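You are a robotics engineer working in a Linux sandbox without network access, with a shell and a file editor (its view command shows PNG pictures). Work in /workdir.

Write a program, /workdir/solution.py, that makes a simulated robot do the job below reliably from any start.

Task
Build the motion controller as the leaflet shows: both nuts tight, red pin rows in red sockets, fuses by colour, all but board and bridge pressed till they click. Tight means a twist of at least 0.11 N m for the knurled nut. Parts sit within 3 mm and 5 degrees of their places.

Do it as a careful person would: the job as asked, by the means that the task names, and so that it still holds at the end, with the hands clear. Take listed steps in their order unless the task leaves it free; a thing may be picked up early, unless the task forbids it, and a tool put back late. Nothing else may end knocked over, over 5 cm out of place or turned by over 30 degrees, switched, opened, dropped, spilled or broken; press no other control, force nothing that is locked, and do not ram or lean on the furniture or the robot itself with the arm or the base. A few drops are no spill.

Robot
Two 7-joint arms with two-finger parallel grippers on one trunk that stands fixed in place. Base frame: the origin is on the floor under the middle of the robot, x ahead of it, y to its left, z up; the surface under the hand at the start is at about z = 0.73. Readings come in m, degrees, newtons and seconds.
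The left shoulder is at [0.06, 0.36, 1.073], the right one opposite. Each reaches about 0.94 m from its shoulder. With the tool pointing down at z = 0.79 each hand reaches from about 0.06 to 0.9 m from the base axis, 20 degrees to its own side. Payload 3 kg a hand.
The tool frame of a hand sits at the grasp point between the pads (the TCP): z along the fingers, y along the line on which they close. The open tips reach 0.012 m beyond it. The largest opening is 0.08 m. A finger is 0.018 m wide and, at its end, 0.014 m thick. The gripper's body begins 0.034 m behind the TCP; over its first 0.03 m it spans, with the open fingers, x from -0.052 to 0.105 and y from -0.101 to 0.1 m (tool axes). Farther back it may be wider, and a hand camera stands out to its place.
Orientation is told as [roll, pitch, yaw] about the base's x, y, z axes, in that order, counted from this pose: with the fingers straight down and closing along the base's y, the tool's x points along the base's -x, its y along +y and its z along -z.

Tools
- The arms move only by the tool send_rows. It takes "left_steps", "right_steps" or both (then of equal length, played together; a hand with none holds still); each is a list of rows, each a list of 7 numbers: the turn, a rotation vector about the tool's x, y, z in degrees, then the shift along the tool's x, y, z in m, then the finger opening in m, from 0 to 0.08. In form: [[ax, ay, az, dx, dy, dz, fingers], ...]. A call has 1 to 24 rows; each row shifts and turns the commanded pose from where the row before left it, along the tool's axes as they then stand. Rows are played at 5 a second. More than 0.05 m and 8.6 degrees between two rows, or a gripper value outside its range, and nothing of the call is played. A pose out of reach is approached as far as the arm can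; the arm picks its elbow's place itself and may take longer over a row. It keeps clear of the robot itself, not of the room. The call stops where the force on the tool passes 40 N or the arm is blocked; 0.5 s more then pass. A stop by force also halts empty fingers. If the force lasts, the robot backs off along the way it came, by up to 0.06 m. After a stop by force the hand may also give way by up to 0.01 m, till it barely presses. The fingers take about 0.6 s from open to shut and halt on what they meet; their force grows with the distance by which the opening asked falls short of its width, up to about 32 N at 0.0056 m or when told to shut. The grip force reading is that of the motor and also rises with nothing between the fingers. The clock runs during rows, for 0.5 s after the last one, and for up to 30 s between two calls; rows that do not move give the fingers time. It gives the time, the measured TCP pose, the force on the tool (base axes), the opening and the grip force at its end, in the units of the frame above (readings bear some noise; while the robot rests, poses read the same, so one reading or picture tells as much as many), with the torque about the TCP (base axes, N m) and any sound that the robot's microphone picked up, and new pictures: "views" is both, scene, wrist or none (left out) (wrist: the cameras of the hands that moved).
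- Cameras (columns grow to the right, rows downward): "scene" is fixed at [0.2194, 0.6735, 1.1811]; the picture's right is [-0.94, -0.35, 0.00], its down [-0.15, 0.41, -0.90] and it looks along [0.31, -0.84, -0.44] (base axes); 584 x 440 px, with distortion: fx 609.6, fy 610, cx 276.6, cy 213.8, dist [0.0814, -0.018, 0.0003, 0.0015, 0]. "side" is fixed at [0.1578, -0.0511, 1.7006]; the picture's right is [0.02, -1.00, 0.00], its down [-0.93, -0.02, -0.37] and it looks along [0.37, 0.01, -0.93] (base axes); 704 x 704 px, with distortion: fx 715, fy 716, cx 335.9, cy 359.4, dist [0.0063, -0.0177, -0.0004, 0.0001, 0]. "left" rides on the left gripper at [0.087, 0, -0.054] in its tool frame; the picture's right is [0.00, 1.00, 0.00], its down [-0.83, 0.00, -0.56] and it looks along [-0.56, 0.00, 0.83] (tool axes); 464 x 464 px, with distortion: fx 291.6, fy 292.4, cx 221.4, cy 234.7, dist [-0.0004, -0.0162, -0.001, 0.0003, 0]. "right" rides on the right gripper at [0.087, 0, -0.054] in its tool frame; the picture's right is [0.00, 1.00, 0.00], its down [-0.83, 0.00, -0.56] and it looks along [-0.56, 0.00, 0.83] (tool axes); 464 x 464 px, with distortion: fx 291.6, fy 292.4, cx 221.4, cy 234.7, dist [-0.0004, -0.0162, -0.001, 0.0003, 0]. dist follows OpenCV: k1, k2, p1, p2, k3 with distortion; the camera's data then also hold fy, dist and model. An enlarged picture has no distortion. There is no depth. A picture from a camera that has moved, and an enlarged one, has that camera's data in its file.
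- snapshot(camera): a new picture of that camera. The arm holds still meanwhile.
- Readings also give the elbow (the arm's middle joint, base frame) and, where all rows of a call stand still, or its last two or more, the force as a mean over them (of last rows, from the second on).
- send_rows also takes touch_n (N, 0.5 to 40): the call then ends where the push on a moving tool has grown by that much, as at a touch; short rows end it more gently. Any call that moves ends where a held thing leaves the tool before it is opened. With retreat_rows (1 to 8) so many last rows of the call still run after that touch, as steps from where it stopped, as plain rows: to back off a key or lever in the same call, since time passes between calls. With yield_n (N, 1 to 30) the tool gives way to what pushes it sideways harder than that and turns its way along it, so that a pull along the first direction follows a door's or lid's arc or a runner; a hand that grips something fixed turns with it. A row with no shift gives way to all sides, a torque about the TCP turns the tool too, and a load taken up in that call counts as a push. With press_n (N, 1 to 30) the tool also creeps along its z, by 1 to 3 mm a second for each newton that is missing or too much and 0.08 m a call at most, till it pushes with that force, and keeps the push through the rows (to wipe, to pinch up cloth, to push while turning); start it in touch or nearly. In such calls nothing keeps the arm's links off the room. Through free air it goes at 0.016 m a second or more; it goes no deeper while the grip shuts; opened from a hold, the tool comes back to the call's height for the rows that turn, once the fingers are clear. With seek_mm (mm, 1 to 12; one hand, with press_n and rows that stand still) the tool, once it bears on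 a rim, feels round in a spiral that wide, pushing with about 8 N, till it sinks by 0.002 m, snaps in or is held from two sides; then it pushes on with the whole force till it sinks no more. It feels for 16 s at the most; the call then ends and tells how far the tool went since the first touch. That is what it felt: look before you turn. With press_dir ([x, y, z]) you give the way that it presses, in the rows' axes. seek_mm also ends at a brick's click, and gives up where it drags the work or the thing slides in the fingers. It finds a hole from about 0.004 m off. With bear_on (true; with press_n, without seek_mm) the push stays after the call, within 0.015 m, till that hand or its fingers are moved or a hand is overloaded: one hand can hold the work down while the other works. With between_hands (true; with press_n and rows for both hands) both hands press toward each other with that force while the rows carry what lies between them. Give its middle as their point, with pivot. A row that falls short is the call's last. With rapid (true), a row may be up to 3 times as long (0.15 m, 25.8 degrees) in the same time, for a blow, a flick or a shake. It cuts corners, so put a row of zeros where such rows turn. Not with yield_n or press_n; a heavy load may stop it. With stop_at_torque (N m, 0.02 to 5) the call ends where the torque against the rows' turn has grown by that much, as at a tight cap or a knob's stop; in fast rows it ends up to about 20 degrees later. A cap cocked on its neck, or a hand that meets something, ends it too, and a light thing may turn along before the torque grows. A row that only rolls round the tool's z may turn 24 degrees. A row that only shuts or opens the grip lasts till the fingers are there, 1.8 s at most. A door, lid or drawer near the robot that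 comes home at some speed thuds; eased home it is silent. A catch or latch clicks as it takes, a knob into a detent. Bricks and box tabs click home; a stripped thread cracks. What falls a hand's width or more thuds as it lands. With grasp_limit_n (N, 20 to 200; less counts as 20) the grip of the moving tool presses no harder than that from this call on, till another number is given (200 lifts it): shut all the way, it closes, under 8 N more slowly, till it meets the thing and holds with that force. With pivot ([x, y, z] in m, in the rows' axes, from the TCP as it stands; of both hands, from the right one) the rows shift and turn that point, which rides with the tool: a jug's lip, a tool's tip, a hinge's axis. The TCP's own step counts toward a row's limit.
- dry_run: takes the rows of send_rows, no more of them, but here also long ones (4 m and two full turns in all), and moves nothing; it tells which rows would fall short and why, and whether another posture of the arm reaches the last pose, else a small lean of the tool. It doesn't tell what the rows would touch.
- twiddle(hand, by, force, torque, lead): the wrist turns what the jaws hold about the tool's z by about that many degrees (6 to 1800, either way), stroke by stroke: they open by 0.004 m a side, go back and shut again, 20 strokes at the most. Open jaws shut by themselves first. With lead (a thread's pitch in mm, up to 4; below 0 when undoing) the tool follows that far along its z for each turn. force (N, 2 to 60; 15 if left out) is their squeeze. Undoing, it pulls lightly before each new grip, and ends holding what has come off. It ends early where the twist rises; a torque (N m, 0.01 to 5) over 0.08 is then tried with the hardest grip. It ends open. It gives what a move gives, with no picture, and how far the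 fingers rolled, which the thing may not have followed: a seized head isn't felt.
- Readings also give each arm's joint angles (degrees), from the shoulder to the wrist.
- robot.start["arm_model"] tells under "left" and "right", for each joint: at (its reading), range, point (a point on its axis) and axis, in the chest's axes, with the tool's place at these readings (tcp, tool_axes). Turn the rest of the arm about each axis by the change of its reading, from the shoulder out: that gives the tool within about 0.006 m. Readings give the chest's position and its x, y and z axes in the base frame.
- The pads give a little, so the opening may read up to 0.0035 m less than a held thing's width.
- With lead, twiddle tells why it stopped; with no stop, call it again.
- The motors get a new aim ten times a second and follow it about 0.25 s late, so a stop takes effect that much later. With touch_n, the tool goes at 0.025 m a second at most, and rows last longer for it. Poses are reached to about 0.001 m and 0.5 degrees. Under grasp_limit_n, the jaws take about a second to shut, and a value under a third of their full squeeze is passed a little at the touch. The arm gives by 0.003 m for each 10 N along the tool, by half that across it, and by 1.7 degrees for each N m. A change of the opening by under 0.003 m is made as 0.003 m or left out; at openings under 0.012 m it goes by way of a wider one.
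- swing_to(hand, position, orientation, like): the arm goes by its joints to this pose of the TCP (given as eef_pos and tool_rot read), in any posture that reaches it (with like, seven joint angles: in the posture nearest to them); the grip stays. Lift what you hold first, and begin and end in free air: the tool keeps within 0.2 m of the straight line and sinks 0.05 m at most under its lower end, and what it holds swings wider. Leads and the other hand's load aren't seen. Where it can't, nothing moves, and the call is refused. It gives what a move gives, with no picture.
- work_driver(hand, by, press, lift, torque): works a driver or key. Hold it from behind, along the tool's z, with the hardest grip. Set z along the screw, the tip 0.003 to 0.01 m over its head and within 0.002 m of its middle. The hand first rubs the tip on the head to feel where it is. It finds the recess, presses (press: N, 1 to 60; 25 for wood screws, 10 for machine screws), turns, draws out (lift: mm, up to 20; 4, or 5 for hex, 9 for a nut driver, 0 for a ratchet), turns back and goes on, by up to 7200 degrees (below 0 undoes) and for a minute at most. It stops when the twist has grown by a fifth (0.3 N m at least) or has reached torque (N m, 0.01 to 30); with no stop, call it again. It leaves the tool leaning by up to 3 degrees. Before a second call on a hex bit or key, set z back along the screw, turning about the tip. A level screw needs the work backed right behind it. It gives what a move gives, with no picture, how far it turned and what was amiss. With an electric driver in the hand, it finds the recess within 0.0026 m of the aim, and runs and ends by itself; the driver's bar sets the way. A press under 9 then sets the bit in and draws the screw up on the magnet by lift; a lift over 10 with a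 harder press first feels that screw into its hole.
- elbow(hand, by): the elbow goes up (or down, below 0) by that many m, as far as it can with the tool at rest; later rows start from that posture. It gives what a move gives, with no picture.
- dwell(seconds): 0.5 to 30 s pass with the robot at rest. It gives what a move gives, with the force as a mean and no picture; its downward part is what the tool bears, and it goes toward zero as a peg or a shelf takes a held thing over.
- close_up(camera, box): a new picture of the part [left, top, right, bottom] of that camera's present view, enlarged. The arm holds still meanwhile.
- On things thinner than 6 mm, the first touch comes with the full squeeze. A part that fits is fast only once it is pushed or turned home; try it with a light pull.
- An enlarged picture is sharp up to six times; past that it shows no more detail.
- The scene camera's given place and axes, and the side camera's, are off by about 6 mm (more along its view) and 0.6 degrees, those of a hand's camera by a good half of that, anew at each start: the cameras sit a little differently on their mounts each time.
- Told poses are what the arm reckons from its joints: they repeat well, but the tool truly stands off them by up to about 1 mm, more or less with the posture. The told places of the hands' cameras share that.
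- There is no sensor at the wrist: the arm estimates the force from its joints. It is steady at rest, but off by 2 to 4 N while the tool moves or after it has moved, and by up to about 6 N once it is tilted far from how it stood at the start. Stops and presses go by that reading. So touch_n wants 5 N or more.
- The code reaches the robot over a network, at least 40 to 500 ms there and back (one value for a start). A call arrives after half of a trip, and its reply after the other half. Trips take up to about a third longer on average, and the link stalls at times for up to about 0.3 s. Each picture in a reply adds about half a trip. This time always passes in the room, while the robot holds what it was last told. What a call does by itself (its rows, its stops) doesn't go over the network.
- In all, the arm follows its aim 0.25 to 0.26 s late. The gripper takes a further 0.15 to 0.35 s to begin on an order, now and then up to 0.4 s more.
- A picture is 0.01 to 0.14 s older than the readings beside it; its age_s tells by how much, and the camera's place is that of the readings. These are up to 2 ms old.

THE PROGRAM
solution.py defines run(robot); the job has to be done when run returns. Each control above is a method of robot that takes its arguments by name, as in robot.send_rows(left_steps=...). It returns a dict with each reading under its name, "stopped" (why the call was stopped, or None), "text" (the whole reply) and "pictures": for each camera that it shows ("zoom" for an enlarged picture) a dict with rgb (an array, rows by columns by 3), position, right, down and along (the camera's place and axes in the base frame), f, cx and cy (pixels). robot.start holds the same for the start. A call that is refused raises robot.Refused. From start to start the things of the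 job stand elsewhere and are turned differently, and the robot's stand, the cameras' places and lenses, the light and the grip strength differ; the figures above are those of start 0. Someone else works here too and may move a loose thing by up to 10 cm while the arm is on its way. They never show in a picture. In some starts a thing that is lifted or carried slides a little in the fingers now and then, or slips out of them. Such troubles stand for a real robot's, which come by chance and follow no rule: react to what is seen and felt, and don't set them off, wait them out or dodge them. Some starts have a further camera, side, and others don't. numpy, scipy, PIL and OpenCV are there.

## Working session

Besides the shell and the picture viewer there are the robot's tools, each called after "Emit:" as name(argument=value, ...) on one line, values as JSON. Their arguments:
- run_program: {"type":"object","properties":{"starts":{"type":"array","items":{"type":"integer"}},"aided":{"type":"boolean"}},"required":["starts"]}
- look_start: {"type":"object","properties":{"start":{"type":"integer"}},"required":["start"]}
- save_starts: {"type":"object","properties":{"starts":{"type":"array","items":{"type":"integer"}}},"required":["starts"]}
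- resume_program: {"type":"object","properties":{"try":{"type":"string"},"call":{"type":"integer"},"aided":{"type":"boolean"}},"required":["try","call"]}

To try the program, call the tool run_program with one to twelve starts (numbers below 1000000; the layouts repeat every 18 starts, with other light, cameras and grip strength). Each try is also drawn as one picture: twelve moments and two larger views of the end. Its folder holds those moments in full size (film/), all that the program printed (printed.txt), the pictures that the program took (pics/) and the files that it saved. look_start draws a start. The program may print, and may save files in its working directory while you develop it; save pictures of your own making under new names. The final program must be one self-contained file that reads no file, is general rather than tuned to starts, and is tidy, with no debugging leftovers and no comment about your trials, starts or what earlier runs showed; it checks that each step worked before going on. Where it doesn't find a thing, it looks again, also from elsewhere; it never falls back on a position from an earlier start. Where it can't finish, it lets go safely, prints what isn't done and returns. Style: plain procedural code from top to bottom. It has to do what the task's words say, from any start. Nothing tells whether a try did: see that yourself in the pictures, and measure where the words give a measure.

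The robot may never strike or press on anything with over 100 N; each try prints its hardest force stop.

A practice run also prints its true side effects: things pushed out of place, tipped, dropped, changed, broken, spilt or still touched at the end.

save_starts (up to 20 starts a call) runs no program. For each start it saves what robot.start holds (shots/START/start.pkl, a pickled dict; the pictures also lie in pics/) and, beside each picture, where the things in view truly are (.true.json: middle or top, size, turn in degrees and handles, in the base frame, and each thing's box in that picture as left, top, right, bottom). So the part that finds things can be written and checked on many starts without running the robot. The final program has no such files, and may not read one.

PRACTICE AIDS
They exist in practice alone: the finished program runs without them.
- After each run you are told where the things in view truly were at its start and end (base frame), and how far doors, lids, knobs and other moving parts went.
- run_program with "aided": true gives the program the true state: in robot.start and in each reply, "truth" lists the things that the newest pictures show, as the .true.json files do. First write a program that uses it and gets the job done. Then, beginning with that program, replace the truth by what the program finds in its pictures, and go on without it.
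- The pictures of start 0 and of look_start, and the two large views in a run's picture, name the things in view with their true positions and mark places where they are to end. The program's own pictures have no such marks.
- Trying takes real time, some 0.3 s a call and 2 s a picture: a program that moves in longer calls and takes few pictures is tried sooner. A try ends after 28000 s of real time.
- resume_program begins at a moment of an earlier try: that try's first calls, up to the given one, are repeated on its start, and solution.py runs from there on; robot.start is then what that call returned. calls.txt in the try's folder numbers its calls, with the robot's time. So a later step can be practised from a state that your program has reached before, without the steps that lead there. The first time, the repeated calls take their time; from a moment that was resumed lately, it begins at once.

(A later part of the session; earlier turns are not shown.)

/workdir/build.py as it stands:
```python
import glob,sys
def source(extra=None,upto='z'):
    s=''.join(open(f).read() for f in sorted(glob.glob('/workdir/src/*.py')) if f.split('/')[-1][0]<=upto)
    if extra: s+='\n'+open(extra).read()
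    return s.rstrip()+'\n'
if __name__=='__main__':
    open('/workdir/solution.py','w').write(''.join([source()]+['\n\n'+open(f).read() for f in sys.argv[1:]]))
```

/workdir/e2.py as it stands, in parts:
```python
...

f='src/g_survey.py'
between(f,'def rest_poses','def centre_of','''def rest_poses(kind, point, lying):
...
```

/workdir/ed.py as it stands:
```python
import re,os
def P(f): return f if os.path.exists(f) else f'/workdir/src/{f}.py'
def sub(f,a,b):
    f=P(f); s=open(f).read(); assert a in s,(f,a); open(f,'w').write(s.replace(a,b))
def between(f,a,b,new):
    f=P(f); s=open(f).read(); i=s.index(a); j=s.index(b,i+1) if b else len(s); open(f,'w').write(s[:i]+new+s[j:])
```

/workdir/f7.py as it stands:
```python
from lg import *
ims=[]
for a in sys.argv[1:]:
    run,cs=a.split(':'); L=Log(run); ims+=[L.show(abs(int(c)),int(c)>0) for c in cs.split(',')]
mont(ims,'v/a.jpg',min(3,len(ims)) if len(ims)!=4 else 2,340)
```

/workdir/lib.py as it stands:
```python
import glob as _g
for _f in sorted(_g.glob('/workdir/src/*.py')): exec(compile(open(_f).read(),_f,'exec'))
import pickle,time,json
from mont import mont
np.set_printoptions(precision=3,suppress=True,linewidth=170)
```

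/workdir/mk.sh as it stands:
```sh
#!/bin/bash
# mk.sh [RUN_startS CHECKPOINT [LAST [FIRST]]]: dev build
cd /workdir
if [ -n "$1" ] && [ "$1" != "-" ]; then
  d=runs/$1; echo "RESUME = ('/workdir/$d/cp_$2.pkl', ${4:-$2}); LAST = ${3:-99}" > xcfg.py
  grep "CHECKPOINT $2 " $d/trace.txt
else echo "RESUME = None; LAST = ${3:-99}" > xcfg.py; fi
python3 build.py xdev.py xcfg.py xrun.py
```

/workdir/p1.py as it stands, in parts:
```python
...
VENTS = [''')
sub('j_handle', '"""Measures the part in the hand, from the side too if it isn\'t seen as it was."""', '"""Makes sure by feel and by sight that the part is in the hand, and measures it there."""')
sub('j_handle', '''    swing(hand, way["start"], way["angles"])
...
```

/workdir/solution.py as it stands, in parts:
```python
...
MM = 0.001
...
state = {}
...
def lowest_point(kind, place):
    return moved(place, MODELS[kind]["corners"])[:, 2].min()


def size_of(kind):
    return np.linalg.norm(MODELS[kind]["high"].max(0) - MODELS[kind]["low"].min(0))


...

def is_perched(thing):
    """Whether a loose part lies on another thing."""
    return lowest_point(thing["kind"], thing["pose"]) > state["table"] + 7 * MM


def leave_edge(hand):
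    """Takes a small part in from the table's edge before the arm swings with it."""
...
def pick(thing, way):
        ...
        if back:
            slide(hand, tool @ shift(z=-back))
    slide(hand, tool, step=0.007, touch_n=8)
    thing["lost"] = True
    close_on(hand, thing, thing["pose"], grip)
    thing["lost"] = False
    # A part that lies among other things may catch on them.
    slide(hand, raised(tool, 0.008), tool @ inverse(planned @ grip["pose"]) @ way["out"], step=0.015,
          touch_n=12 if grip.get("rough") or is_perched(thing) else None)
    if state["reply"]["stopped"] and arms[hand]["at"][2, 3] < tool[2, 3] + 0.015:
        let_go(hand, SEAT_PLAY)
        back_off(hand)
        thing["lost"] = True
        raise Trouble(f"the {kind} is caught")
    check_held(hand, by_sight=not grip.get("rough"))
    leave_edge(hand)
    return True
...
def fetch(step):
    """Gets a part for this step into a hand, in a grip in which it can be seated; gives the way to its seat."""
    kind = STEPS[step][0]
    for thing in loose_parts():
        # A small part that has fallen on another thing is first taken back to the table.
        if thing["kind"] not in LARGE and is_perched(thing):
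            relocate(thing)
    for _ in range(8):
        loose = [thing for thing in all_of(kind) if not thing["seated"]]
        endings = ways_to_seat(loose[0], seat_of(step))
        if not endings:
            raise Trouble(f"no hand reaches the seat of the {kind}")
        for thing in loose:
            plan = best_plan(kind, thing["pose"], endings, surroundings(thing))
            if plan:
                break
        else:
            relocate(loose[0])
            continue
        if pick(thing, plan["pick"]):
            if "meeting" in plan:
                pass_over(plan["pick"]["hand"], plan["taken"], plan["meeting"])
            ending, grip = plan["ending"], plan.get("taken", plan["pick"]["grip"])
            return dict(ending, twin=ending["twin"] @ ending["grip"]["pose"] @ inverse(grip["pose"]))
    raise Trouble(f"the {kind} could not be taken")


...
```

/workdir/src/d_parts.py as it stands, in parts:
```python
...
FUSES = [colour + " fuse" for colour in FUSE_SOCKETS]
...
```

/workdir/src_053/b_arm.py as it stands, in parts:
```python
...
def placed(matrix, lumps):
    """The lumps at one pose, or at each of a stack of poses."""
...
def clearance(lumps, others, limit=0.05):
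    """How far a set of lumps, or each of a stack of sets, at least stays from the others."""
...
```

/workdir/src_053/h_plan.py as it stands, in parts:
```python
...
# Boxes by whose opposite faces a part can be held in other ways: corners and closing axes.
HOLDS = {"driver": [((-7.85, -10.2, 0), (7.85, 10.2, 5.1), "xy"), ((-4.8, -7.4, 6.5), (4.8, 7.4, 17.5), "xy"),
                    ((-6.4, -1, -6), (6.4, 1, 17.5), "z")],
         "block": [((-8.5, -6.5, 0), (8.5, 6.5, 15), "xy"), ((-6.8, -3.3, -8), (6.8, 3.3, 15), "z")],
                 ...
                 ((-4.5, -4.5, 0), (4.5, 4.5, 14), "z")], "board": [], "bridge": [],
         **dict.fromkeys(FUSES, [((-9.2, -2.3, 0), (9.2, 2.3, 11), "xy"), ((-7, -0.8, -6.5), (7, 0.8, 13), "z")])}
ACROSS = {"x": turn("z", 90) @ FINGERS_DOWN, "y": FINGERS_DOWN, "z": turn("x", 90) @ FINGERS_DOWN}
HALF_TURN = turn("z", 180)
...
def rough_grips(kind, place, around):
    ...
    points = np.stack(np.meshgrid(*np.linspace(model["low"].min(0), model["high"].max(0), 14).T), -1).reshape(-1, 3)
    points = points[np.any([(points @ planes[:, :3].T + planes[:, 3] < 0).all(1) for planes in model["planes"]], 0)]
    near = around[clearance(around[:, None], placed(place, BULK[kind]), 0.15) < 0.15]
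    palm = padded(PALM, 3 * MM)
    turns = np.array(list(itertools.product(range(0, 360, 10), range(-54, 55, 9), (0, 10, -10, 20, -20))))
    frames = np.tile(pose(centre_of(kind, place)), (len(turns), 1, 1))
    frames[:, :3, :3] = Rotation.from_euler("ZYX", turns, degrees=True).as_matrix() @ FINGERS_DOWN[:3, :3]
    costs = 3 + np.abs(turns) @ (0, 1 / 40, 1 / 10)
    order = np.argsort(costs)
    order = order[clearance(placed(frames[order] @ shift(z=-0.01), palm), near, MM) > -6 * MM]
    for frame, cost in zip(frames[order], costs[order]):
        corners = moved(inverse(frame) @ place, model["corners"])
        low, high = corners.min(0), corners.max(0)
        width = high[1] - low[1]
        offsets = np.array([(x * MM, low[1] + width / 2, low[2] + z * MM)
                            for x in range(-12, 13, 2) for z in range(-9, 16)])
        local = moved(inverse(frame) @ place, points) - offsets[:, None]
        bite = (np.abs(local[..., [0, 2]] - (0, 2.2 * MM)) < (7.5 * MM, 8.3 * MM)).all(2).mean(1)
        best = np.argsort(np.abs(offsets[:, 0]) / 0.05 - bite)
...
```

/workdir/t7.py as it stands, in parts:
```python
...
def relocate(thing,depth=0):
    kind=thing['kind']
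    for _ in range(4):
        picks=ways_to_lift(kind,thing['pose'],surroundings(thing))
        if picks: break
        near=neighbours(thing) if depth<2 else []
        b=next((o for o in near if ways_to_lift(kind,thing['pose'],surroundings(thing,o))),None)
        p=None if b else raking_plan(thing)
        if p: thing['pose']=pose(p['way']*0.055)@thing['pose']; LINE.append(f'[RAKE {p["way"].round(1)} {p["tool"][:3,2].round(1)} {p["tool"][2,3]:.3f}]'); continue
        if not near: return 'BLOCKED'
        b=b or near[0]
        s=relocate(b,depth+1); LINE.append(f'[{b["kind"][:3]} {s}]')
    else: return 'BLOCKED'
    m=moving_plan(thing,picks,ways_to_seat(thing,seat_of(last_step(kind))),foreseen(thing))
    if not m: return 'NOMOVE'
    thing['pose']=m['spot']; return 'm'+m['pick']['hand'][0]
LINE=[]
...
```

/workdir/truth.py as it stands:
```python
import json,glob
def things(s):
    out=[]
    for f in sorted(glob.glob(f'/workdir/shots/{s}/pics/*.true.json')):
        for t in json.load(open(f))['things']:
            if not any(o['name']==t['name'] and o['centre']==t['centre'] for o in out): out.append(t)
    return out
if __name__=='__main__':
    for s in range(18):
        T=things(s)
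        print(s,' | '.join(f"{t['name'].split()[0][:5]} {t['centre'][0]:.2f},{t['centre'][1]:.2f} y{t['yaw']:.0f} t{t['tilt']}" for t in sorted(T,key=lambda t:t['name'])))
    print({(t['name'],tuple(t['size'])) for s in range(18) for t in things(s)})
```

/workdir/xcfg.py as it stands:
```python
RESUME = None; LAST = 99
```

```bash
cd /workdir && export OMP_NUM_THREADS=1 && python3 - <<'E'
from ed import *
sub('h_plan', '''HOLDS = {"driver": [((-7.85, -10.2, 0), (7.85, 10.2, 5.1), "xy"), ((-4.8, -7.4, 6.5), (4.8, 7.4, 17.5), "xy"),
                    ((-6.4, -1, -6), (6.4, 1, 17.5), "z")],''', '''HOLDS = {"driver": [((-7.85, -10.2, 0), (7.85, 10.2, 5.1), "xy"), ((-4.8, -7.4, 6.5), (4.8, 7.4, 17.5), "xy")],''')
sub('h_plan', '''[((-9.2, -2.3, 0), (9.2, 2.3, 11), "xy"), ((-7, -0.8, -6.5), (7, 0.8, 13), "z")])}
''', '''[((-9.2, -2.3, 0), (9.2, 2.3, 11), "xy")])}
# Parts with pins or blades. These would stick in a pad, so the fingers never close along them.
PINNED = ("driver", "radio", *FUSES)
''')
sub('h_plan', '''    order = np.argsort(costs)
    order = order[clearance(placed(frames''', '''    order = np.argsort(costs)
    order = order[np.abs(frames[order, :3, 1] @ place[:3, 2]) < (0.72 if kind in PINNED else 2)]
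    order = order[clearance(placed(frames''')
E
sed -i "s/thing\['pose'\]=m\['spot'\]; return 'm'+m\['pick'\]\['hand'\]\[0\]/thing['pose']=m['spot']; return 'm'+m['pick']['hand'][0]+('~%.0f~'%(m['pick']['grip']['width']*1000) if m['pick']['grip'].get('rough') else '')/" t7.py
(python3 t7.py 0 1 2 3 4 5 6 7 8 > /tmp/a.txt 2>&1 &  python3 t7.py 9 10 11 12 13 14 15 16 17 > /tmp/b.txt 2>&1; wait; cat /tmp/a.txt /tmp/b.txt | sed -E 's/@[0-9]+,-?[0-9]+//g')
```

```text
Still running in the background as job /tmp/bash_jobs.1000/ec9fdf6d7812 (pid 4807).
```

```bash
cat /tmp/bash_jobs.1000/ec9fdf6d7812/stdout /tmp/bash_jobs.1000/ec9fdf6d7812/stderr
```

```text
0: boa:R0 nut:R1 nut:R1 dri:R>3 dri:R>4 dri:L>4 dri:L>4 dri:R>3 dri:L>3 red:R>5 blu:mrL>5 yel:mrR>5 blo:L>3 blo:L>4 blo:mr~27~L>4(13s) rad:R4l18 pos:R2l15 pos:R1 bri:R1 fan:R2 67s
1: early blu mr boa:R0 nut:R1 nut:mlR1 dri:R>4 dri:L>3 dri:R>4 dri:R>4 dri:L>3 dri:L>3 red:R>5 blu:R>5 yel:mrL>5 blo:L>4 blo:L>8 blo:mrL>3 rad:R5l33 pos:R1 pos:R0 bri:R0 fan:R4l15 57s
2: boa:L1 nut:R1 nut:R1 dri:L>4 dri:R>3 dri:R>4 dri:L>4 dri:L>3 dri:L>3 red:mrR>5 blu:mr~25~L>5(10s) yel:R>6 blo:R>5 blo:R>4 blo:mrR>3 rad:mrR1 pos:R0 pos:R0 bri:L1 fan:R4l15 53s
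3: boa:R1 nut:R1 nut:R1 dri:L>3 dri:L>4 dri:L>4 dri:L>4 dri:L>3 dri:L>3 red:mr~25~R>5 blu:R>5 yel:R>7 blo:R>6 blo:R>6 blo:mlL>3 rad:R6l33 pos:R0 pos:R0 bri:L1 fan:R2 44s
4: boa:R1 nut:R1 nut:R2 dri:L>3 dri:R>3 dri:L>6 dri:L>4 dri:R>3 dri:R>3 red:mr~22~L>5 blu:mr~26~R>5(12s) yel:mr~26~L>5(14s) blo:R>5 blo:L>8 blo:mrR>3 rad:R3 pos:R3l15 pos:R2 bri:L1 fan:R2 73s
5: boa:L1 nut:R2 nut:R1 dri:R>3 dri:R>3 dri:L>4 dri:R>4 dri:mrR>3 dri:ml~27~R>3(9s) red:mr~25~L>5 blu:R>5 yel:R>5 blo:L>4 blo:mr~23~L>3 blo:mrL>4 rad:mrL1 pos:R0 pos:R0 bri:L1 fan:L4l15 63s
6: boa:R1 nut:R1 nut:R1 dri:L>5 dri:L>4 dri:L>4 dri:L>4 dri:L>3 dri:L>3 red:R>9l30 blu:mrL>5 yel:mrL>5 blo:R>7l30 blo:R>8l30 blo:mr~23~L>3 rad:R2 pos:R4l30 pos:R2l15 bri:R1 fan:R2 36s
7: boa:L1 nut:R2 nut:R1 dri:R>3 dri:L>3 dri:R>4 dri:R>4 dri:R>3 dri:ml~29~L>3(8s) red:mrR>5 blu:mrL>5 yel:mrR>5 blo:R>4 blo:L>3 blo:mr~23~L>3 rad:R3 pos:R1 pos:R1 bri:R1 fan:R2 65s
8: boa:L0 nut:R1 nut:R1 dri:L>3 dri:R>3 dri:L>6 dri:R>4 dri:R>3 dri:mrR>3 red:R>5 blu:mr~25~R>5(10s) yel:mrL>5 blo:R>7 blo:mrL>3 blo:mr~23~L>3 rad:R1 pos:R2 pos:R0 bri:R1 fan:R3l15 70s
9: boa:L1 nut:R1 nut:R1 dri:L>3 dri:L>3 dri:L>4 dri:L>4 dri:L>3 dri:mr~27~L>3(9s) red:mr~25~R>5 blu:mr~25~R>5(16s) yel:R>5 blo:mrL>3 blo:mr~23~R>3 blo:mlR>3 rad:R2 pos:R0 pos:R0 bri:R0 fan:R1 86s
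10: boa:L3l18 nut:R1 nut:R1 dri:L>4 dri:L>3 dri:L>4 dri:L>4 dri:L>3 dri:L>3 red:R>7 blu:mr~25~L>5 yel:R>8l30 blo:R>4 blo:mrR>4 blo:mlL>4 rad:R1 pos:R0 pos:R0 bri:R0 fan:R3l15 38s
11: boa:R1 nut:R2 nut:R2 dri:L>4 dri:R>4 dri:R>5 dri:R>4 dri:R>3 dri:L>3 red:mrL>5 blu:mr~26~L>5(13s) yel:mrL>5 blo:mr~23~R>3(11s) blo:mr~27~L>3(9s) blo:ml~26~R>3(14s) rad:R6l33 pos:L2l15 pos:R2l15 bri:L1 fan:R3 93s
12: boa:R0 nut:R2 nut:mrR1 dri:R>3 dri:L>3 dri:L>5 dri:L>4 dri:R>3 dri:R>4 red:R>6 blu:R1 yel:mrL>5 blo:R>4 blo:mrL>3 blo:mr~23~L>4 rad:mrR1 pos:L3l15 pos:R2l15 bri:L2 fan:R2 65s
13: early blu mr~26~ boa:R0 nut:R1 nut:R1 dri:L>3 dri:L>3 dri:L>4 dri:L>4 dri:L>4 dri:L>3 red:mr~25~L>5 blu:L>5 yel:R>7l15 blo:R>5 blo:mr~23~L>3 blo:mr~23~L>3 rad:R1 pos:R0 pos:R0 bri:R1 fan:R1 56s
14: early yel mr~26~ boa:L1 nut:R1 nut:R1 dri:L>3 dri:L>3 dri:R>5 dri:L>4 dri:mr~27~L>3(9s) dri:ml~29~L>3(9s) red:R>5 blu:mrL>5 yel:R>5 blo:R>2 blo:R>5 blo:mr~23~R>3 rad:R2 pos:R1 pos:R1 bri:R1 fan:R2 87s
15: early dri mr~30~ boa:R1 nut:R1 nut:R1 dri:L>3 dri:L>3 dri:L>4 dri:R>4 dri:L>3 dri:L>3 red:mr~26~L>5 blu:R>5 yel:mrL>5 blo:L>4 blo:mr~23~R>3 blo:mrL>3 rad:R1 pos:R0 pos:R0 bri:R1 fan:R1 60s
16: boa:R0 nut:R1 nut:R1 dri:R>4 dri:L>4 dri:R>4 dri:L>4 dri:L>3 dri:L>3 red:mr~25~L>5 blu:mrL>5 yel:R>5 blo:R>8 blo:R>5 blo:R>8 rad:R1 pos:R1 pos:R0 bri:R1 fan:mrR1 48s
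17: boa:R0 nut:R1 nut:R1 dri:R>3 dri:R>7 dri:L>4 dri:L>4 dri:L>4 dri:L>3 red:R>5 blu:mr~23~L>5(10s) yel:mrR>5(8s) blo:L>7 blo:R>7 blo:mr~23~L>3 rad:R1 pos:L2l15 pos:R2l15 bri:R1 fan:mrR1 77s
```

```bash
cd /workdir && export OMP_NUM_THREADS=1 && grep -n "close_up" runs/054_start113/calls.txt | head -4; python3 f7.py 054_start113:-4,-5,-346 ; grep -c " rake " runs/0[3-5]*/trace.txt | grep -v ":0"; grep -h -A12 " rake " runs/0[3-5]*/trace.txt | grep -v measure_anew.*\\[.*\\].0 | cut -c1-150 | head -60
```

```text
3:3 4.5 s close_up
4:4 5.1 s close_up
5:5 5.4 s close_up
6:6 5.8 s close_up
runs/037_start13/trace.txt:1
runs/037_start9/trace.txt:2
runs/038_start3/trace.txt:1
#393 t=691 cpu=76 rake red fuse at [0.7528, -0.4778, 0.7323] up 0.03
  #398 measure_loose right [ 0.7 -0.   3.  -0.1  2.2  0.1] 0.84
#403 t=710 cpu=76 measure_anew red fuse at [0.7223, -0.4294, 0.7324] up 0.04
#411 t=720 cpu=81 pick red fuse at [0.7271, -0.4363, 0.734] up 0.04 right cost 2.2 w 18.4
  #415 measure_loose right [-0.2  0.2 -0.2  0.3 -0.3  0. ] 0.83
  #417 measure_loose right [-0.  -0.6 -0.5  0.1  0.1 -0. ] 0.69
  #419 closed gap 18.3 grip 26.0
  #421 measure_held right [ 0.2  0.1  0.1  0.5 -0.3 -0.2] 0.84
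  #421 measure_held right [ 0.1 -1.4 -0.2 -5.9 -0.  -0.4] 0.59
--
#219 t=397 cpu=75 rake blue fuse at [0.6209, -0.3386, 0.7361] up -0.11
  #222 measure_loose right [-1.  -0.1 -0.  -0.2  0.6  0. ] 0.75
  #225 send_rows STOPPED: stopped in row 5 (right hand): the force on the tool changed by as much as was asked
#228 t=421 cpu=75 measure_anew blue fuse at [0.606, -0.2862, 0.736] up -0.12
#234 t=434 cpu=80 pick blue fuse at [0.6087, -0.295, 0.7334] up 0.04 right cost 2.7 w 18.4
  #237 measure_loose right [-0.4  0.1 -0.3 -0.2  0.1 -0. ] 0.83
  #239 measure_loose right [ 0.   0.1  0.  -0.  -0.1 -0. ] 0.60
  #241 closed gap 18.2 grip 31.5
  #243 measure_held right [ 0.2  0.1  0.1 -0.4  0.  -0.2] 0.67
--
#602 t=1293 cpu=142 rake red fuse at [0.5959, -0.4645, 0.7323] up 0.03
  #607 measure_loose right [-2.2  0.1  0.1 -0.1 -0.8 -0. ] 0.73
#612 t=1313 cpu=142 measure_anew red fuse at [0.5805, -0.4133, 0.7324] up 0.04
#620 t=1325 cpu=148 pick red fuse at [0.5743, -0.4139, 0.7336] up 0.03 right cost 1.1 w 18.4
  #624 measure_loose right [ 0.  -0.1 -0.2  0.2 -0.1  0.1] 0.80
  #626 measure_loose right [-0.  -0.4  0.2 -0.  -0.2  0.1] 0.57
  #627 send_rows STOPPED: stopped in row 3 (right hand): the force on the tool changed by as much as was asked
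  #628 closed gap 18.2 grip 30.5
  #630 measure_held right [-0.6 -0.  -0.1 -0.5  0.4 -0.1] 0.68
--
#429 t=783 cpu=84 rake red fuse at [0.4544, -0.0612, 0.7345] up 0.04
  #432 measure_loose right [-0.1  0.2  0.1 -0.   0.1  0. ] 0.85
#437 t=798 cpu=85 measure_anew red fuse at [0.4686, -0.0082, 0.7343] up 0.04
#443 t=805 cpu=89 pick red fuse at [0.4694, -0.0087, 0.734] up 0.04 left cost 3.6 w 19.5
  #447 measure_loose left [ 2.   0.4  2.2 -0.   0.4 -0.2] 0.93
  #449 measure_loose left [-0.3  0.5 -0.  -0.1 -0.1 -0. ] 0.49
  #451 closed gap 18.4 grip 38.0
  #453 measure_held left [-0.1 -0.5  0.  -0.3  0.1 -0. ] 0.28
  #453 measure_held left [ 0.1  1.9 -0.   0.  -0.1  0.7] 0.98
```

View /workdir/v/a.jpg

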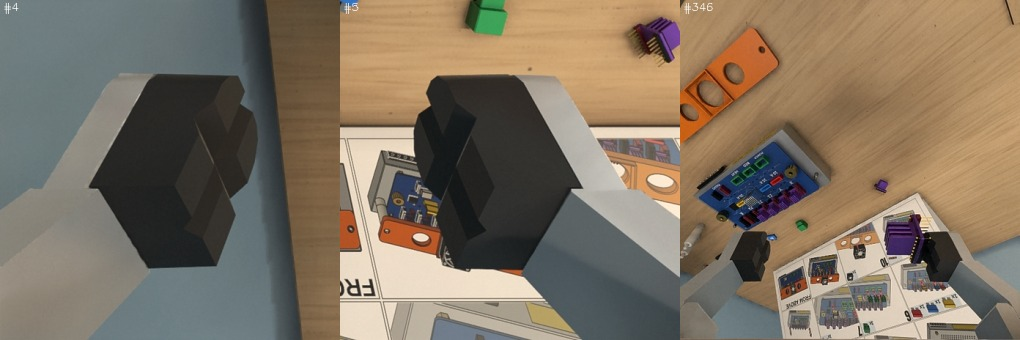

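```bash
cd /workdir && export OMP_NUM_THREADS=1 && python3 - <<'E'
from ed import *
sub('h_plan', '''[((-9.2, -2.3, 0), (9.2, 2.3, 11), "xy")])}
# Parts with pins or blades. These would stick in a pad, so the fingers never close along them.
PINNED = ("driver", "radio", *FUSES)
''', '''[((-9.2, -2.3, 0), (9.2, 2.3, 11), "xy"), ((-7, -0.8, -6.5), (7, 0.8, 13), "z")])}
''')
sub('h_plan', '''    order = order[np.abs(frames[order, :3, 1] @ place[:3, 2]) < (0.72 if kind in PINNED else 2)]
''', '''    if kind in ("driver", "radio"):
        # Pins that point at a pad may stick in its grooves. Only a part that can't be drawn out is taken more boldly.
        bold = not state["margin"] or is_perched(kind, place)
        order = order[np.abs(frames[order, :3, 1] @ place[:3, 2]) < (0.8 if bold else 0.45)]
''')
sub('j_handle', '''def is_perched(thing):
    """Whether a loose part lies on another thing."""
    return lowest_point(thing["kind"], thing["pose"]) > state["table"] + 7 * MM


''', '')
sub('j_handle', 'or is_perched(thing) else', 'or is_perched(kind, thing["pose"]) else')
sub('j_handle', 'and is_perched(thing):', 'and is_perched(thing["kind"], thing["pose"]):')
sub('g_survey', '''def size_of(kind):''', '''def is_perched(kind, place):
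    """Whether a loose part at this pose lies on another thing."""
    return lowest_point(kind, place) > state["table"] + 7 * MM


def size_of(kind):''')
E
grep -n is_perched src/*.py *.py | grep -v solution.py | cut -c1-140
(python3 t7.py 5 7 9 > /tmp/a.txt 2>&1 &  python3 t7.py 14 15 13 > /tmp/b.txt 2>&1; wait; cat /tmp/a.txt /tmp/b.txt | sed -E 's/@[0-9]+,-?[0-9]+//g')
```

```text
src/g_survey.py:24:def is_perched(kind, place):
src/h_plan.py:111:        bold = not state["margin"] or is_perched(kind, place)
src/j_handle.py:85:          touch_n=12 if grip.get("rough") or is_perched(kind, thing["pose"]) else None)
src/j_handle.py:241:        if thing["kind"] not in LARGE and is_perched(thing["kind"], thing["pose"]):
5: boa:L1 nut:R2 nut:R1 dri:R>3 dri:R>3 dri:L>4 dri:R>4 dri:mrR>3 dri:ml~24~R>3(8s) red:mr~20~L>5 blu:R>5 yel:R>5 blo:L>4 blo:mr~23~L>3 blo:mrL>4 rad:mrL1 pos:R0 pos:R0 bri:L1 fan:L4l15 67s
7: early dri mr~23~ boa:L1 nut:R2 nut:R1 dri:R>3 dri:R>3 dri:L>4 dri:R>4 dri:L>3 dri:R>5l15 red:mrR>5 blu:mrL>5 yel:mrR>5 blo:R>4 blo:L>3 blo:mr~23~L>3 rad:R3 pos:R1 pos:R1 bri:R1 fan:R2 65s
9: boa:L1 nut:R1 nut:R1 dri:L>3 dri:L>3 dri:L>4 dri:L>4 dri:L>3 dri:mr~24~L>3(10s) red:mr~25~R>5(8s) blu:mr~25~R>5(9s) yel:R>5 blo:mrL>3 blo:mr~23~R>3 blo:mlR>3 rad:R2 pos:R0 pos:R0 bri:R0 fan:R1 79s
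14: boa:L1 nut:R1 nut:R1 dri:L>3 dri:L>3 dri:R>5 dri:L>4 dri:mr~25~L>3(9s) dri:mr~25~L>3(9s) red:R>5 blu:mrL>5 yel:mr~20~L>5 blo:R>2 blo:R>5 blo:mr~23~R>3 rad:R2 pos:R1 pos:R1 bri:R1 fan:R2 69s
15: early dri mr~27~ boa:R1 nut:R1 nut:R1 dri:L>3 dri:L>3 dri:L>4 dri:R>4 dri:L>3 dri:L>3 red:mr~20~R>5 blu:R>5 yel:mrL>5 blo:L>4 blo:mr~23~R>3 blo:mrL>3 rad:R1 pos:R0 pos:R0 bri:R1 fan:R1 56s
13: boa:R0 nut:R1 nut:R1 dri:L>3 dri:L>3 dri:L>4 dri:L>4 dri:L>4 dri:L>3 red:mr~25~L>5 blu:mr~21~R>5(23s) yel:R>7l15 blo:R>5 blo:mr~23~L>3 blo:mr~23~L>3 rad:R1 pos:R0 pos:R0 bri:R1 fan:R1 77s
```

```bash
cd /workdir && ./mk.sh 054_start113 7 12
```

```text
CHECKPOINT 7 call 323 time 634.3
```

Emit:
resume_program(try="054_start113", call=323)

```text
start 113: the program ran to its end; ended at 1074 s after 260 calls; force stops 0; side effects: none; picture: runs/055_start113/film.png
truly, at the start (base frame, m): power supply middle [0.458, -0.113, 0.755], turned -94.0 degrees; control board middle [0.508, 0.188, 0.742], turned 26.0 degrees; fan bridge middle [0.316, -0.052, 0.736], turned -97.0 degrees; stepper driver middle [0.509, 0.049, 0.737], turned 94.0 degrees; stepper driver middle [0.352, 0.116, 0.737], turned 30.0 degrees; stepper driver middle [0.281, 0.106, 0.737], turned -175.0 degrees; stepper driver middle [0.393, 0.035, 0.737], turned -45.0 degrees; stepper driver middle [0.605, 0.038, 0.737], turned 113.0 degrees; stepper driver middle [0.601, -0.046, 0.737], turned 122.0 degrees; radio module middle [0.404, -0.498, 0.738], turned 178.0 degrees; ten amp fuse middle [0.539, -0.46, 0.733], turned 101.0 degrees; fifteen amp fuse middle [0.574, -0.235, 0.733], turned -114.0 degrees; twenty amp fuse middle [0.465, -0.26, 0.733], turned 137.0 degrees; terminal block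 middle [0.301, -0.217, 0.736], turned -148.0 degrees; terminal block middle [0.583, -0.149, 0.736], turned 83.0 degrees; terminal block middle [0.46, -0.491, 0.736], turned 86.0 degrees
truly, at the end (base frame, m): power supply middle [0.456, -0.114, 0.755], turned -95.0 degrees; control board middle [0.459, -0.114, 0.782], turned -95.0 degrees; fan bridge middle [0.316, -0.052, 0.736], turned -97.0 degrees; stepper driver middle [0.493, -0.081, 0.787], turned -95.0 degrees; stepper driver middle [0.494, -0.057, 0.787], turned -95.0 degrees; stepper driver middle [0.489, -0.129, 0.787], turned -94.0 degrees; stepper driver middle [0.491, -0.105, 0.787], turned -94.0 degrees; stepper driver middle [0.485, -0.177, 0.787], turned -95.0 degrees; stepper driver middle [0.487, -0.153, 0.787], turned -95.0 degrees; radio module middle [0.404, -0.498, 0.738], turned 178.0 degrees; ten amp fuse middle [0.459, -0.064, 0.785], turned 85.0 degrees; fifteen amp fuse middle [0.457, -0.088, 0.785], turned 86.0 degrees; twenty amp fuse middle [0.452, -0.144, 0.785], turned 86.0 degrees; terminal block middle [0.301, -0.217, 0.736], turned -148.0 degrees; terminal block middle [0.583, -0.149, 0.736], turned 83.0 degrees; terminal block middle [0.46, -0.491, 0.736], turned 86.0 degrees
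#581 The motion controller is built.
```

```bash
cd /workdir && grep -E " (pick|rake|relocate|put_down|TROUBLE|shut gap|STOPPED)" runs/055_start113/trace.txt | cut -c1-150 | head -40; for s in 108 109 111; do echo == $s; grep -E "TROUBLE|STOPPED: .*limit|tight " runs/054_start$s/trace.txt | cut -c1-150; done
```

```text
#323 t=634 cpu=2 relocate driver at [0.6034, -0.0497, 0.7386] up -0.22
#323 t=634 cpu=8 pick driver at [0.6034, -0.0497, 0.7386] up -0.22 left cost 4.3 w 24.0
  #331 shut gap 19.5 grip 43.2
#332 t=655 cpu=9 put_down [0.497, 0.074, 0.739]
  #336 send_rows STOPPED: stopped in row 9 (left hand): the force on the tool changed by as much as was asked
#344 t=674 cpu=22 pick driver at [0.4993, 0.0748, 0.7387] up -0.23 right cost 0.9 w 20.4
  #351 shut gap 19.5 grip 43.2
  #362 shut gap 14.0 grip 43.0
  #375 send_rows STOPPED: stopped in row 6 (left hand): the force on the tool changed by as much as was asked
#380 t=740 cpu=25 relocate driver at [0.6089, 0.0328, 0.7387] up -0.22
#380 t=740 cpu=33 pick driver at [0.6089, 0.0328, 0.7387] up -0.22 left cost 4.4 w 25.4
  #388 shut gap 19.5 grip 43.1
#389 t=762 cpu=33 put_down [0.457, 0.074, 0.739]
  #393 send_rows STOPPED: stopped in row 9 (left hand): the force on the tool changed by as much as was asked
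#401 t=780 cpu=38 pick driver at [0.4597, 0.0724, 0.7387] up -0.22 right cost 0.9 w 20.4
  #408 shut gap 19.5 grip 42.7
  #419 shut gap 14.0 grip 42.9
  #432 send_rows STOPPED: stopped in row 6 (left hand): the force on the tool changed by as much as was asked
#437 t=838 cpu=41 relocate red fuse at [0.5352, -0.4599, 0.7323] up 0.03
#437 t=838 cpu=44 pick red fuse at [0.5352, -0.4599, 0.7323] up 0.03 right cost 5.6 w 19.5
  #444 shut gap 4.4 grip 43.0
#445 t=853 cpu=44 put_down [0.48, 0.078, 0.732]
  #451 send_rows STOPPED: stopped in row 8 (right hand): the force on the tool changed by as much as was asked
#460 t=879 cpu=46 pick red fuse at [0.4794, 0.0763, 0.7326] up 0.01 left cost 2.8 w 18.4
  #467 shut gap 17.2 grip 43.1
  #478 shut gap 4.4 grip 43.0
  #496 send_rows STOPPED: stopped in row 5 (right hand): the force on the tool changed by as much as was asked
#500 t=940 cpu=50 pick blue fuse at [0.5756, -0.2363, 0.7323] up 0.03 right cost 3.0 w 18.4
  #507 shut gap 17.2 grip 43.5
  #518 shut gap 4.4 grip 42.7
  #535 send_rows STOPPED: stopped in row 5 (left hand): the force on the tool changed by as much as was asked
#540 t=1004 cpu=55 pick yellow fuse at [0.4613, -0.2637, 0.7324] up 0.03 right cost 3.8 w 18.4
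  #546 shut gap 17.2 grip 42.9
  #559 shut gap 4.4 grip 42.9
  #576 send_rows STOPPED: stopped in row 5 (left hand): the force on the tool changed by as much as was asked
== 108
  #101 tight False [-0.5 -0.4 -0.1 -0.1 -0.1 30.2]
  #110 tight True [ 0.7  1.3  0.6 -0.  -0.3  2.9]
  #157 tight True [ 0.2  0.3 -0.  -0.1 -0.2  1.6]
#659 TROUBLE in pass_over: the left arm was stopped on its way: stopped (left hand): the held thing left the tool; the commanded pose is now the measu
#837 TROUBLE in pick: the fan has left the hand
#915 TROUBLE in pick: the fan has left the hand
== 109
  #107 tight True [ 0.9  0.2 -0.3 -0.1  0.2  0.2]
  #178 tight True [-0.   0.7  0.6  0.  -0.   2.5]
#226 TROUBLE in pass_over: the right arm was stopped on its way: stopped (right hand): the held thing left the tool; the commanded pose is now the mea
#253 TROUBLE in pass_over: the right arm was stopped on its way: stopped (right hand): the held thing left the tool; the commanded pose is now the mea
#652 TROUBLE in pass_over: the left arm was stopped on its way: stopped (left hand): the held thing left the tool; the commanded pose is now the measu
== 111
  #125 tight True [ 0.3 -0.6  0.2  0.  -0.2  2.1]
  #171 tight True [-0.5 -0.9  0.3 -0.3 -0.1  1.3]
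#405 TROUBLE in pick: the red fuse has left the hand
#405 TROUBLE in relocate: the red fuse has left the hand
#791 TROUBLE in enter: the right arm was stopped on its way: stopped (right hand): the held thing left the tool; the commanded pose is now the measure
```

View /workdir/runs/054_start108/film.png

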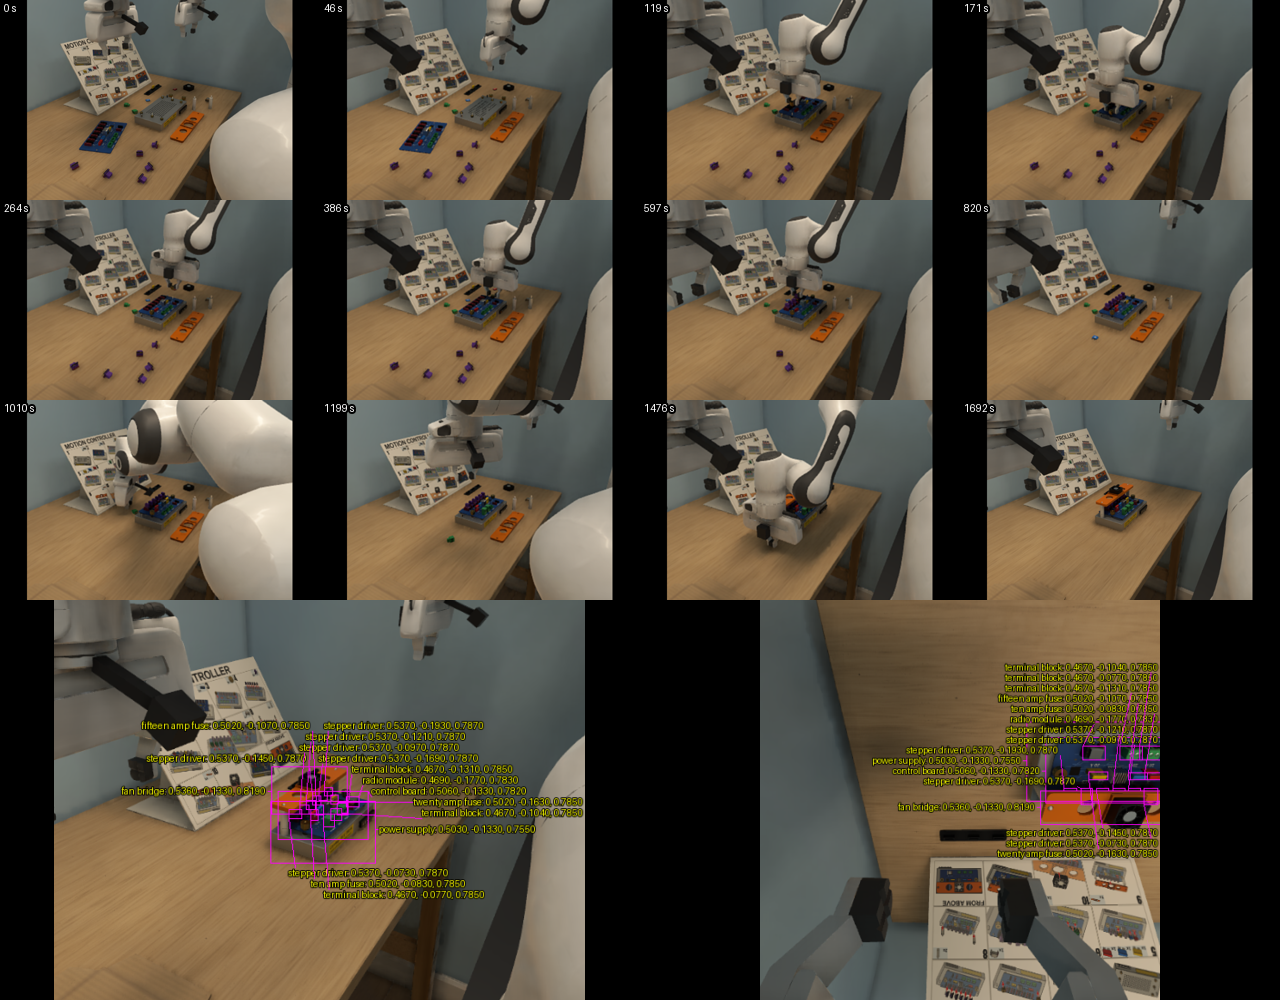

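```bash
cd /workdir && python3 build.py && python3 -c "import solution" && awk 'length>120' solution.py | wc -l && grep -nE "DEV|pickle|open\(|trace|truth" solution.py | head; python3 -m pyflakes solution.py 2>&1 | head; md5sum solution.py; rm -rf src_053; cp -r src src_055; cp solution.py solution_055.py
```

```text
0
python3.13: No module named pyflakes
272d20a917223aecfe68f1e8ba06b533  solution.py
```

Emit:
run_program(starts=[110,112,114,115,116])

```text
start 110: the program ran to its end; ended at 1394 s after 850 calls; force stops 0; side effects: none; picture: runs/056_start110/film.png
truly, at the start (base frame, m): power supply middle [0.521, -0.086, 0.755], turned -179.0 degrees; control board middle [0.588, 0.11, 0.742], turned 80.0 degrees; fan bridge middle [0.366, -0.169, 0.736], turned -92.0 degrees; stepper driver middle [0.382, 0.178, 0.737], turned -35.0 degrees; stepper driver middle [0.377, 0.083, 0.737], turned -102.0 degrees; stepper driver middle [0.459, 0.125, 0.737], turned 115.0 degrees; stepper driver middle [0.427, 0.052, 0.737], turned 175.0 degrees; stepper driver middle [0.342, -0.031, 0.737], turned -41.0 degrees; stepper driver middle [0.37, 0.238, 0.737], turned -39.0 degrees; radio module middle [0.511, -0.483, 0.738], turned -34.0 degrees; ten amp fuse middle [0.552, -0.457, 0.733], turned 136.0 degrees; fifteen amp fuse middle [0.549, -0.3, 0.733], turned -86.0 degrees; twenty amp fuse middle [0.655, -0.322, 0.733], turned -11.0 degrees; terminal block middle [0.649, -0.237, 0.736], turned 92.0 degrees; terminal block middle [0.448, -0.471, 0.736], turned -34.0 degrees; terminal block middle [0.466, -0.368, 0.736], turned -9.0 degrees
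truly, at the end (base frame, m): power supply middle [0.519, -0.086, 0.755], turned -179.0 degrees; control board middle [0.52, -0.088, 0.782], turned -179.0 degrees; fan bridge middle [0.519, -0.119, 0.819], turned -179.0 degrees; stepper driver middle [0.46, -0.12, 0.787], turned -179.0 degrees; stepper driver middle [0.484, -0.12, 0.787], turned -179.0 degrees; stepper driver middle [0.508, -0.12, 0.787], turned -179.0 degrees; stepper driver middle [0.532, -0.119, 0.787], turned -179.0 degrees; stepper driver middle [0.58, -0.118, 0.787], turned -179.0 degrees; stepper driver middle [0.556, -0.119, 0.787], turned -179.0 degrees; radio module middle [0.475, -0.052, 0.784], turned -179.0 degrees; ten amp fuse middle [0.57, -0.083, 0.785], turned -179.0 degrees; fifteen amp fuse middle [0.546, -0.084, 0.785], turned 1.0 degrees; twenty amp fuse middle [0.49, -0.085, 0.785], turned 1.0 degrees; terminal block middle [0.521, -0.049, 0.785], turned -179.0 degrees; terminal block middle [0.575, -0.048, 0.785], turned -179.0 degrees; terminal block middle [0.548, -0.049, 0.785], turned -179.0 degrees
The motion controller is built.

start 112: the program ran to its end; ended at 1441 s after 892 calls; force stops 0; side effects: none; picture: runs/056_start112/film.png
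truly, at the start (base frame, m): power supply middle [0.49, -0.124, 0.755], turned 134.0 degrees; control board middle [0.489, 0.11, 0.742], turned -87.0 degrees; fan bridge middle [0.327, -0.133, 0.736], turned -90.0 degrees; stepper driver middle [0.361, 0.188, 0.737], turned -139.0 degrees; stepper driver middle [0.268, -0.066, 0.737], turned 144.0 degrees; stepper driver middle [0.657, 0.097, 0.737], turned 64.0 degrees; stepper driver middle [0.304, 0.059, 0.737], turned -173.0 degrees; stepper driver middle [0.39, 0.029, 0.737], turned 177.0 degrees; stepper driver middle [0.589, 0.03, 0.737], turned -169.0 degrees; radio module middle [0.402, -0.433, 0.738], turned -130.0 degrees; ten amp fuse middle [0.608, -0.422, 0.733], turned -140.0 degrees; fifteen amp fuse middle [0.586, -0.299, 0.733], turned 175.0 degrees; twenty amp fuse middle [0.551, -0.381, 0.736], turned -16.0 degrees; terminal block middle [0.265, -0.207, 0.736], turned 140.0 degrees; terminal block middle [0.465, -0.468, 0.736], turned -42.0 degrees; terminal block middle [0.3, -0.434, 0.736], turned 121.0 degrees
truly, at the end (base frame, m): power supply middle [0.491, -0.127, 0.755], turned 133.0 degrees; control board middle [0.489, -0.13, 0.782], turned 133.0 degrees; fan bridge middle [0.467, -0.15, 0.819], turned 133.0 degrees; stepper driver middle [0.491, -0.177, 0.787], turned 133.0 degrees; stepper driver middle [0.475, -0.16, 0.787], turned 133.0 degrees; stepper driver middle [0.442, -0.125, 0.787], turned 133.0 degrees; stepper driver middle [0.426, -0.107, 0.787], turned 133.0 degrees; stepper driver middle [0.458, -0.142, 0.787], turned 133.0 degrees; stepper driver middle [0.508, -0.195, 0.787], turned 134.0 degrees; radio module middle [0.486, -0.072, 0.784], turned 133.0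 degrees; ten amp fuse middle [0.527, -0.164, 0.785], turned 133.0 degrees; fifteen amp fuse middle [0.51, -0.146, 0.785], turned 134.0 degrees; twenty amp fuse middle [0.472, -0.106, 0.785], turned 133.0 degrees; terminal block middle [0.537, -0.124, 0.785], turned 133.0 degrees; terminal block middle [0.556, -0.144, 0.785], turned 133.0 degrees; terminal block middle [0.519, -0.105, 0.785], turned 133.0 degrees
That did not work: the right arm was stopped on its way: stopped (right hand): the held thing left the tool; the commanded pose is now the measured one.
The motion controller is built.

start 114: the program ran to its end; ended at 1469 s after 861 calls; force stops 0; side effects: none; picture: runs/056_start114/film.png
truly, at the start (base frame, m): power supply middle [0.566, -0.247, 0.755], turned 89.0 degrees; control board middle [0.542, -0.023, 0.742], turned -94.0 degrees; fan bridge middle [0.411, -0.253, 0.736], turned 113.0 degrees; stepper driver middle [0.688, -0.036, 0.737], turned -12.0 degrees; stepper driver middle [0.432, -0.028, 0.737], turned -147.0 degrees; stepper driver middle [0.452, 0.065, 0.737], turned -41.0 degrees; stepper driver middle [0.432, -0.095, 0.737], turned -24.0 degrees; stepper driver middle [0.317, -0.19, 0.737], turned 35.0 degrees; stepper driver middle [0.325, -0.314, 0.737], turned -83.0 degrees; radio module middle [0.53, -0.525, 0.738], turned -5.0 degrees; ten amp fuse middle [0.572, -0.537, 0.733], turned -3.0 degrees; fifteen amp fuse middle [0.662, -0.377, 0.733], turned -77.0 degrees; twenty amp fuse middle [0.646, -0.481, 0.733], turned -58.0 degrees; terminal block middle [0.6, -0.579, 0.736], turned 119.0 degrees; terminal block middle [0.524, -0.404, 0.736], turned -45.0 degrees; terminal block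 middle [0.372, -0.461, 0.736], turned -157.0 degrees
truly, at the end (base frame, m): power supply middle [0.563, -0.249, 0.755], turned 88.0 degrees; control board middle [0.56, -0.249, 0.782], turned 88.0 degrees; fan bridge middle [0.53, -0.248, 0.819], turned 88.0 degrees; stepper driver middle [0.529, -0.235, 0.787], turned 88.0 degrees; stepper driver middle [0.528, -0.259, 0.787], turned 88.0 degrees; stepper driver middle [0.531, -0.187, 0.787], turned 88.0 degrees; stepper driver middle [0.53, -0.211, 0.787], turned 88.0 degrees; stepper driver middle [0.527, -0.307, 0.787], turned 88.0 degrees; stepper driver middle [0.528, -0.283, 0.787], turned 88.0 degrees; radio module middle [0.599, -0.206, 0.783], turned 88.0 degrees; ten amp fuse middle [0.562, -0.299, 0.785], turned 88.0 degrees; fifteen amp fuse middle [0.563, -0.275, 0.785], turned 88.0 degrees; twenty amp fuse middle [0.565, -0.219, 0.785], turned 88.0 degrees; terminal block middle [0.599, -0.252, 0.785], turned 88.0 degrees; terminal block middle [0.597, -0.306, 0.785], turned 88.0 degrees; terminal block middle [0.598, -0.279, 0.785], turned 88.0 degrees
The motion controller is built.

start 115: the program ran to its end; ended at 1440 s after 903 calls; force stops 1, the hardest at 40 N; side effects: none; picture: runs/056_start115/film.png
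truly, at the start (base frame, m): power supply middle [0.498, -0.194, 0.755], turned -88.0 degrees; control board middle [0.546, 0.16, 0.742], turned 11.0 degrees; fan bridge middle [0.388, -0.149, 0.736], turned -89.0 degrees; stepper driver middle [0.432, 0.011, 0.737], turned 159.0 degrees; stepper driver middle [0.629, -0.234, 0.737], turned 5.0 degrees; stepper driver middle [0.332, -0.115, 0.737], turned 178.0 degrees; stepper driver middle [0.365, 0.001, 0.737], turned 118.0 degrees; stepper driver middle [0.621, -0.061, 0.737], turned 22.0 degrees; stepper driver middle [0.631, -0.173, 0.737], turned 80.0 degrees; radio module middle [0.507, -0.49, 0.738], turned -53.0 degrees; ten amp fuse middle [0.596, -0.462, 0.734], turned 89.0 degrees; fifteen amp fuse middle [0.649, -0.312, 0.733], turned -112.0 degrees; twenty amp fuse middle [0.595, -0.38, 0.735], turned -175.0 degrees; terminal block middle [0.61, -0.119, 0.736], turned -37.0 degrees; terminal block middle [0.651, -0.406, 0.736], turned 36.0 degrees; terminal block middle [0.355, -0.4, 0.736], turned -11.0 degrees
truly, at the end (base frame, m): power supply middle [0.498, -0.194, 0.755], turned -88.0 degrees; control board middle [0.501, -0.193, 0.782], turned -88.0 degrees; fan bridge middle [0.531, -0.192, 0.819], turned -88.0 degrees; stepper driver middle [0.53, -0.132, 0.787], turned -88.0 degrees; stepper driver middle [0.534, -0.252, 0.787], turned -89.0 degrees; stepper driver middle [0.534, -0.228, 0.787], turned -88.0 degrees; stepper driver middle [0.531, -0.156, 0.787], turned -88.0 degrees; stepper driver middle [0.532, -0.18, 0.787], turned -88.0 degrees; stepper driver middle [0.533, -0.204, 0.787], turned -88.0 degrees; radio module middle [0.466, -0.239, 0.783], turned -88.0 degrees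; ten amp fuse middle [0.496, -0.144, 0.785], turned 92.0 degrees; fifteen amp fuse middle [0.496, -0.168, 0.785], turned 92.0 degrees; twenty amp fuse middle [0.498, -0.224, 0.785], turned 92.0 degrees; terminal block middle [0.461, -0.166, 0.785], turned -88.0 degrees; terminal block middle [0.46, -0.139, 0.785], turned -88.0 degrees; terminal block middle [0.462, -0.193, 0.785], turned -88.0 degrees
That did not work: the right arm was stopped on its way: stopped (right hand): the held thing left the tool; the commanded pose is now the measured one.
That did not work: the block has left the hand.
The motion controller is built.

start 116: the program ran to its end; ended at 1815 s after 905 calls; force stops 0; side effects: none; picture: runs/056_start116/film.png
truly, at the start (base frame, m): power supply middle [0.549, -0.115, 0.755], turned -87.0 degrees; control board middle [0.62, 0.145, 0.742], turned -63.0 degrees; fan bridge middle [0.439, -0.143, 0.736], turned -89.0 degrees; stepper driver middle [0.505, 0.058, 0.737], turned 102.0 degrees; stepper driver middle [0.456, 0.035, 0.737], turned -132.0 degrees; stepper driver middle [0.398, 0.02, 0.737], turned 96.0 degrees; stepper driver middle [0.68, -0.048, 0.737], turned 164.0 degrees; stepper driver middle [0.702, -0.001, 0.737], turned -144.0 degrees; stepper driver middle [0.441, -0.288, 0.737], turned 93.0 degrees; radio module middle [0.509, -0.326, 0.738], turned 99.0 degrees; ten amp fuse middle [0.607, -0.444, 0.733], turned -12.0 degrees; fifteen amp fuse middle [0.682, -0.21, 0.733], turned 177.0 degrees; twenty amp fuse middle [0.702, -0.355, 0.733], turned -60.0 degrees; terminal block middle [0.691, -0.287, 0.736], turned -176.0 degrees; terminal block middle [0.621, -0.493, 0.736],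 turned 12.0 degrees; terminal block middle [0.656, -0.134, 0.736], turned 76.0 degrees
truly, at the end (base frame, m): power supply middle [0.547, -0.116, 0.755], turned -85.0 degrees; control board middle [0.55, -0.116, 0.782], turned -85.0 degrees; fan bridge middle [0.58, -0.113, 0.819], turned -85.0 degrees; stepper driver middle [0.582, -0.125, 0.787], turned -85.0 degrees; stepper driver middle [0.58, -0.102, 0.787], turned -85.0 degrees; stepper driver middle [0.584, -0.149, 0.787], turned -85.0 degrees; stepper driver middle [0.578, -0.078, 0.787], turned -85.0 degrees; stepper driver middle [0.576, -0.054, 0.787], turned -85.0 degrees; stepper driver middle [0.586, -0.173, 0.787], turned -85.0 degrees; radio module middle [0.517, -0.163, 0.783], turned -85.0 degrees; ten amp fuse middle [0.542, -0.067, 0.785], turned 95.0 degrees; fifteen amp fuse middle [0.544, -0.09, 0.785], turned 95.0 degrees; twenty amp fuse middle [0.549, -0.146, 0.785], turned 95.0 degrees; terminal block middle [0.511, -0.118, 0.785], turned -85.0 degrees; terminal block middle [0.506, -0.064, 0.785], turned -86.0 degrees; terminal block middle [0.509, -0.091, 0.785], turned -85.0 degrees
The motion controller is built.
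```

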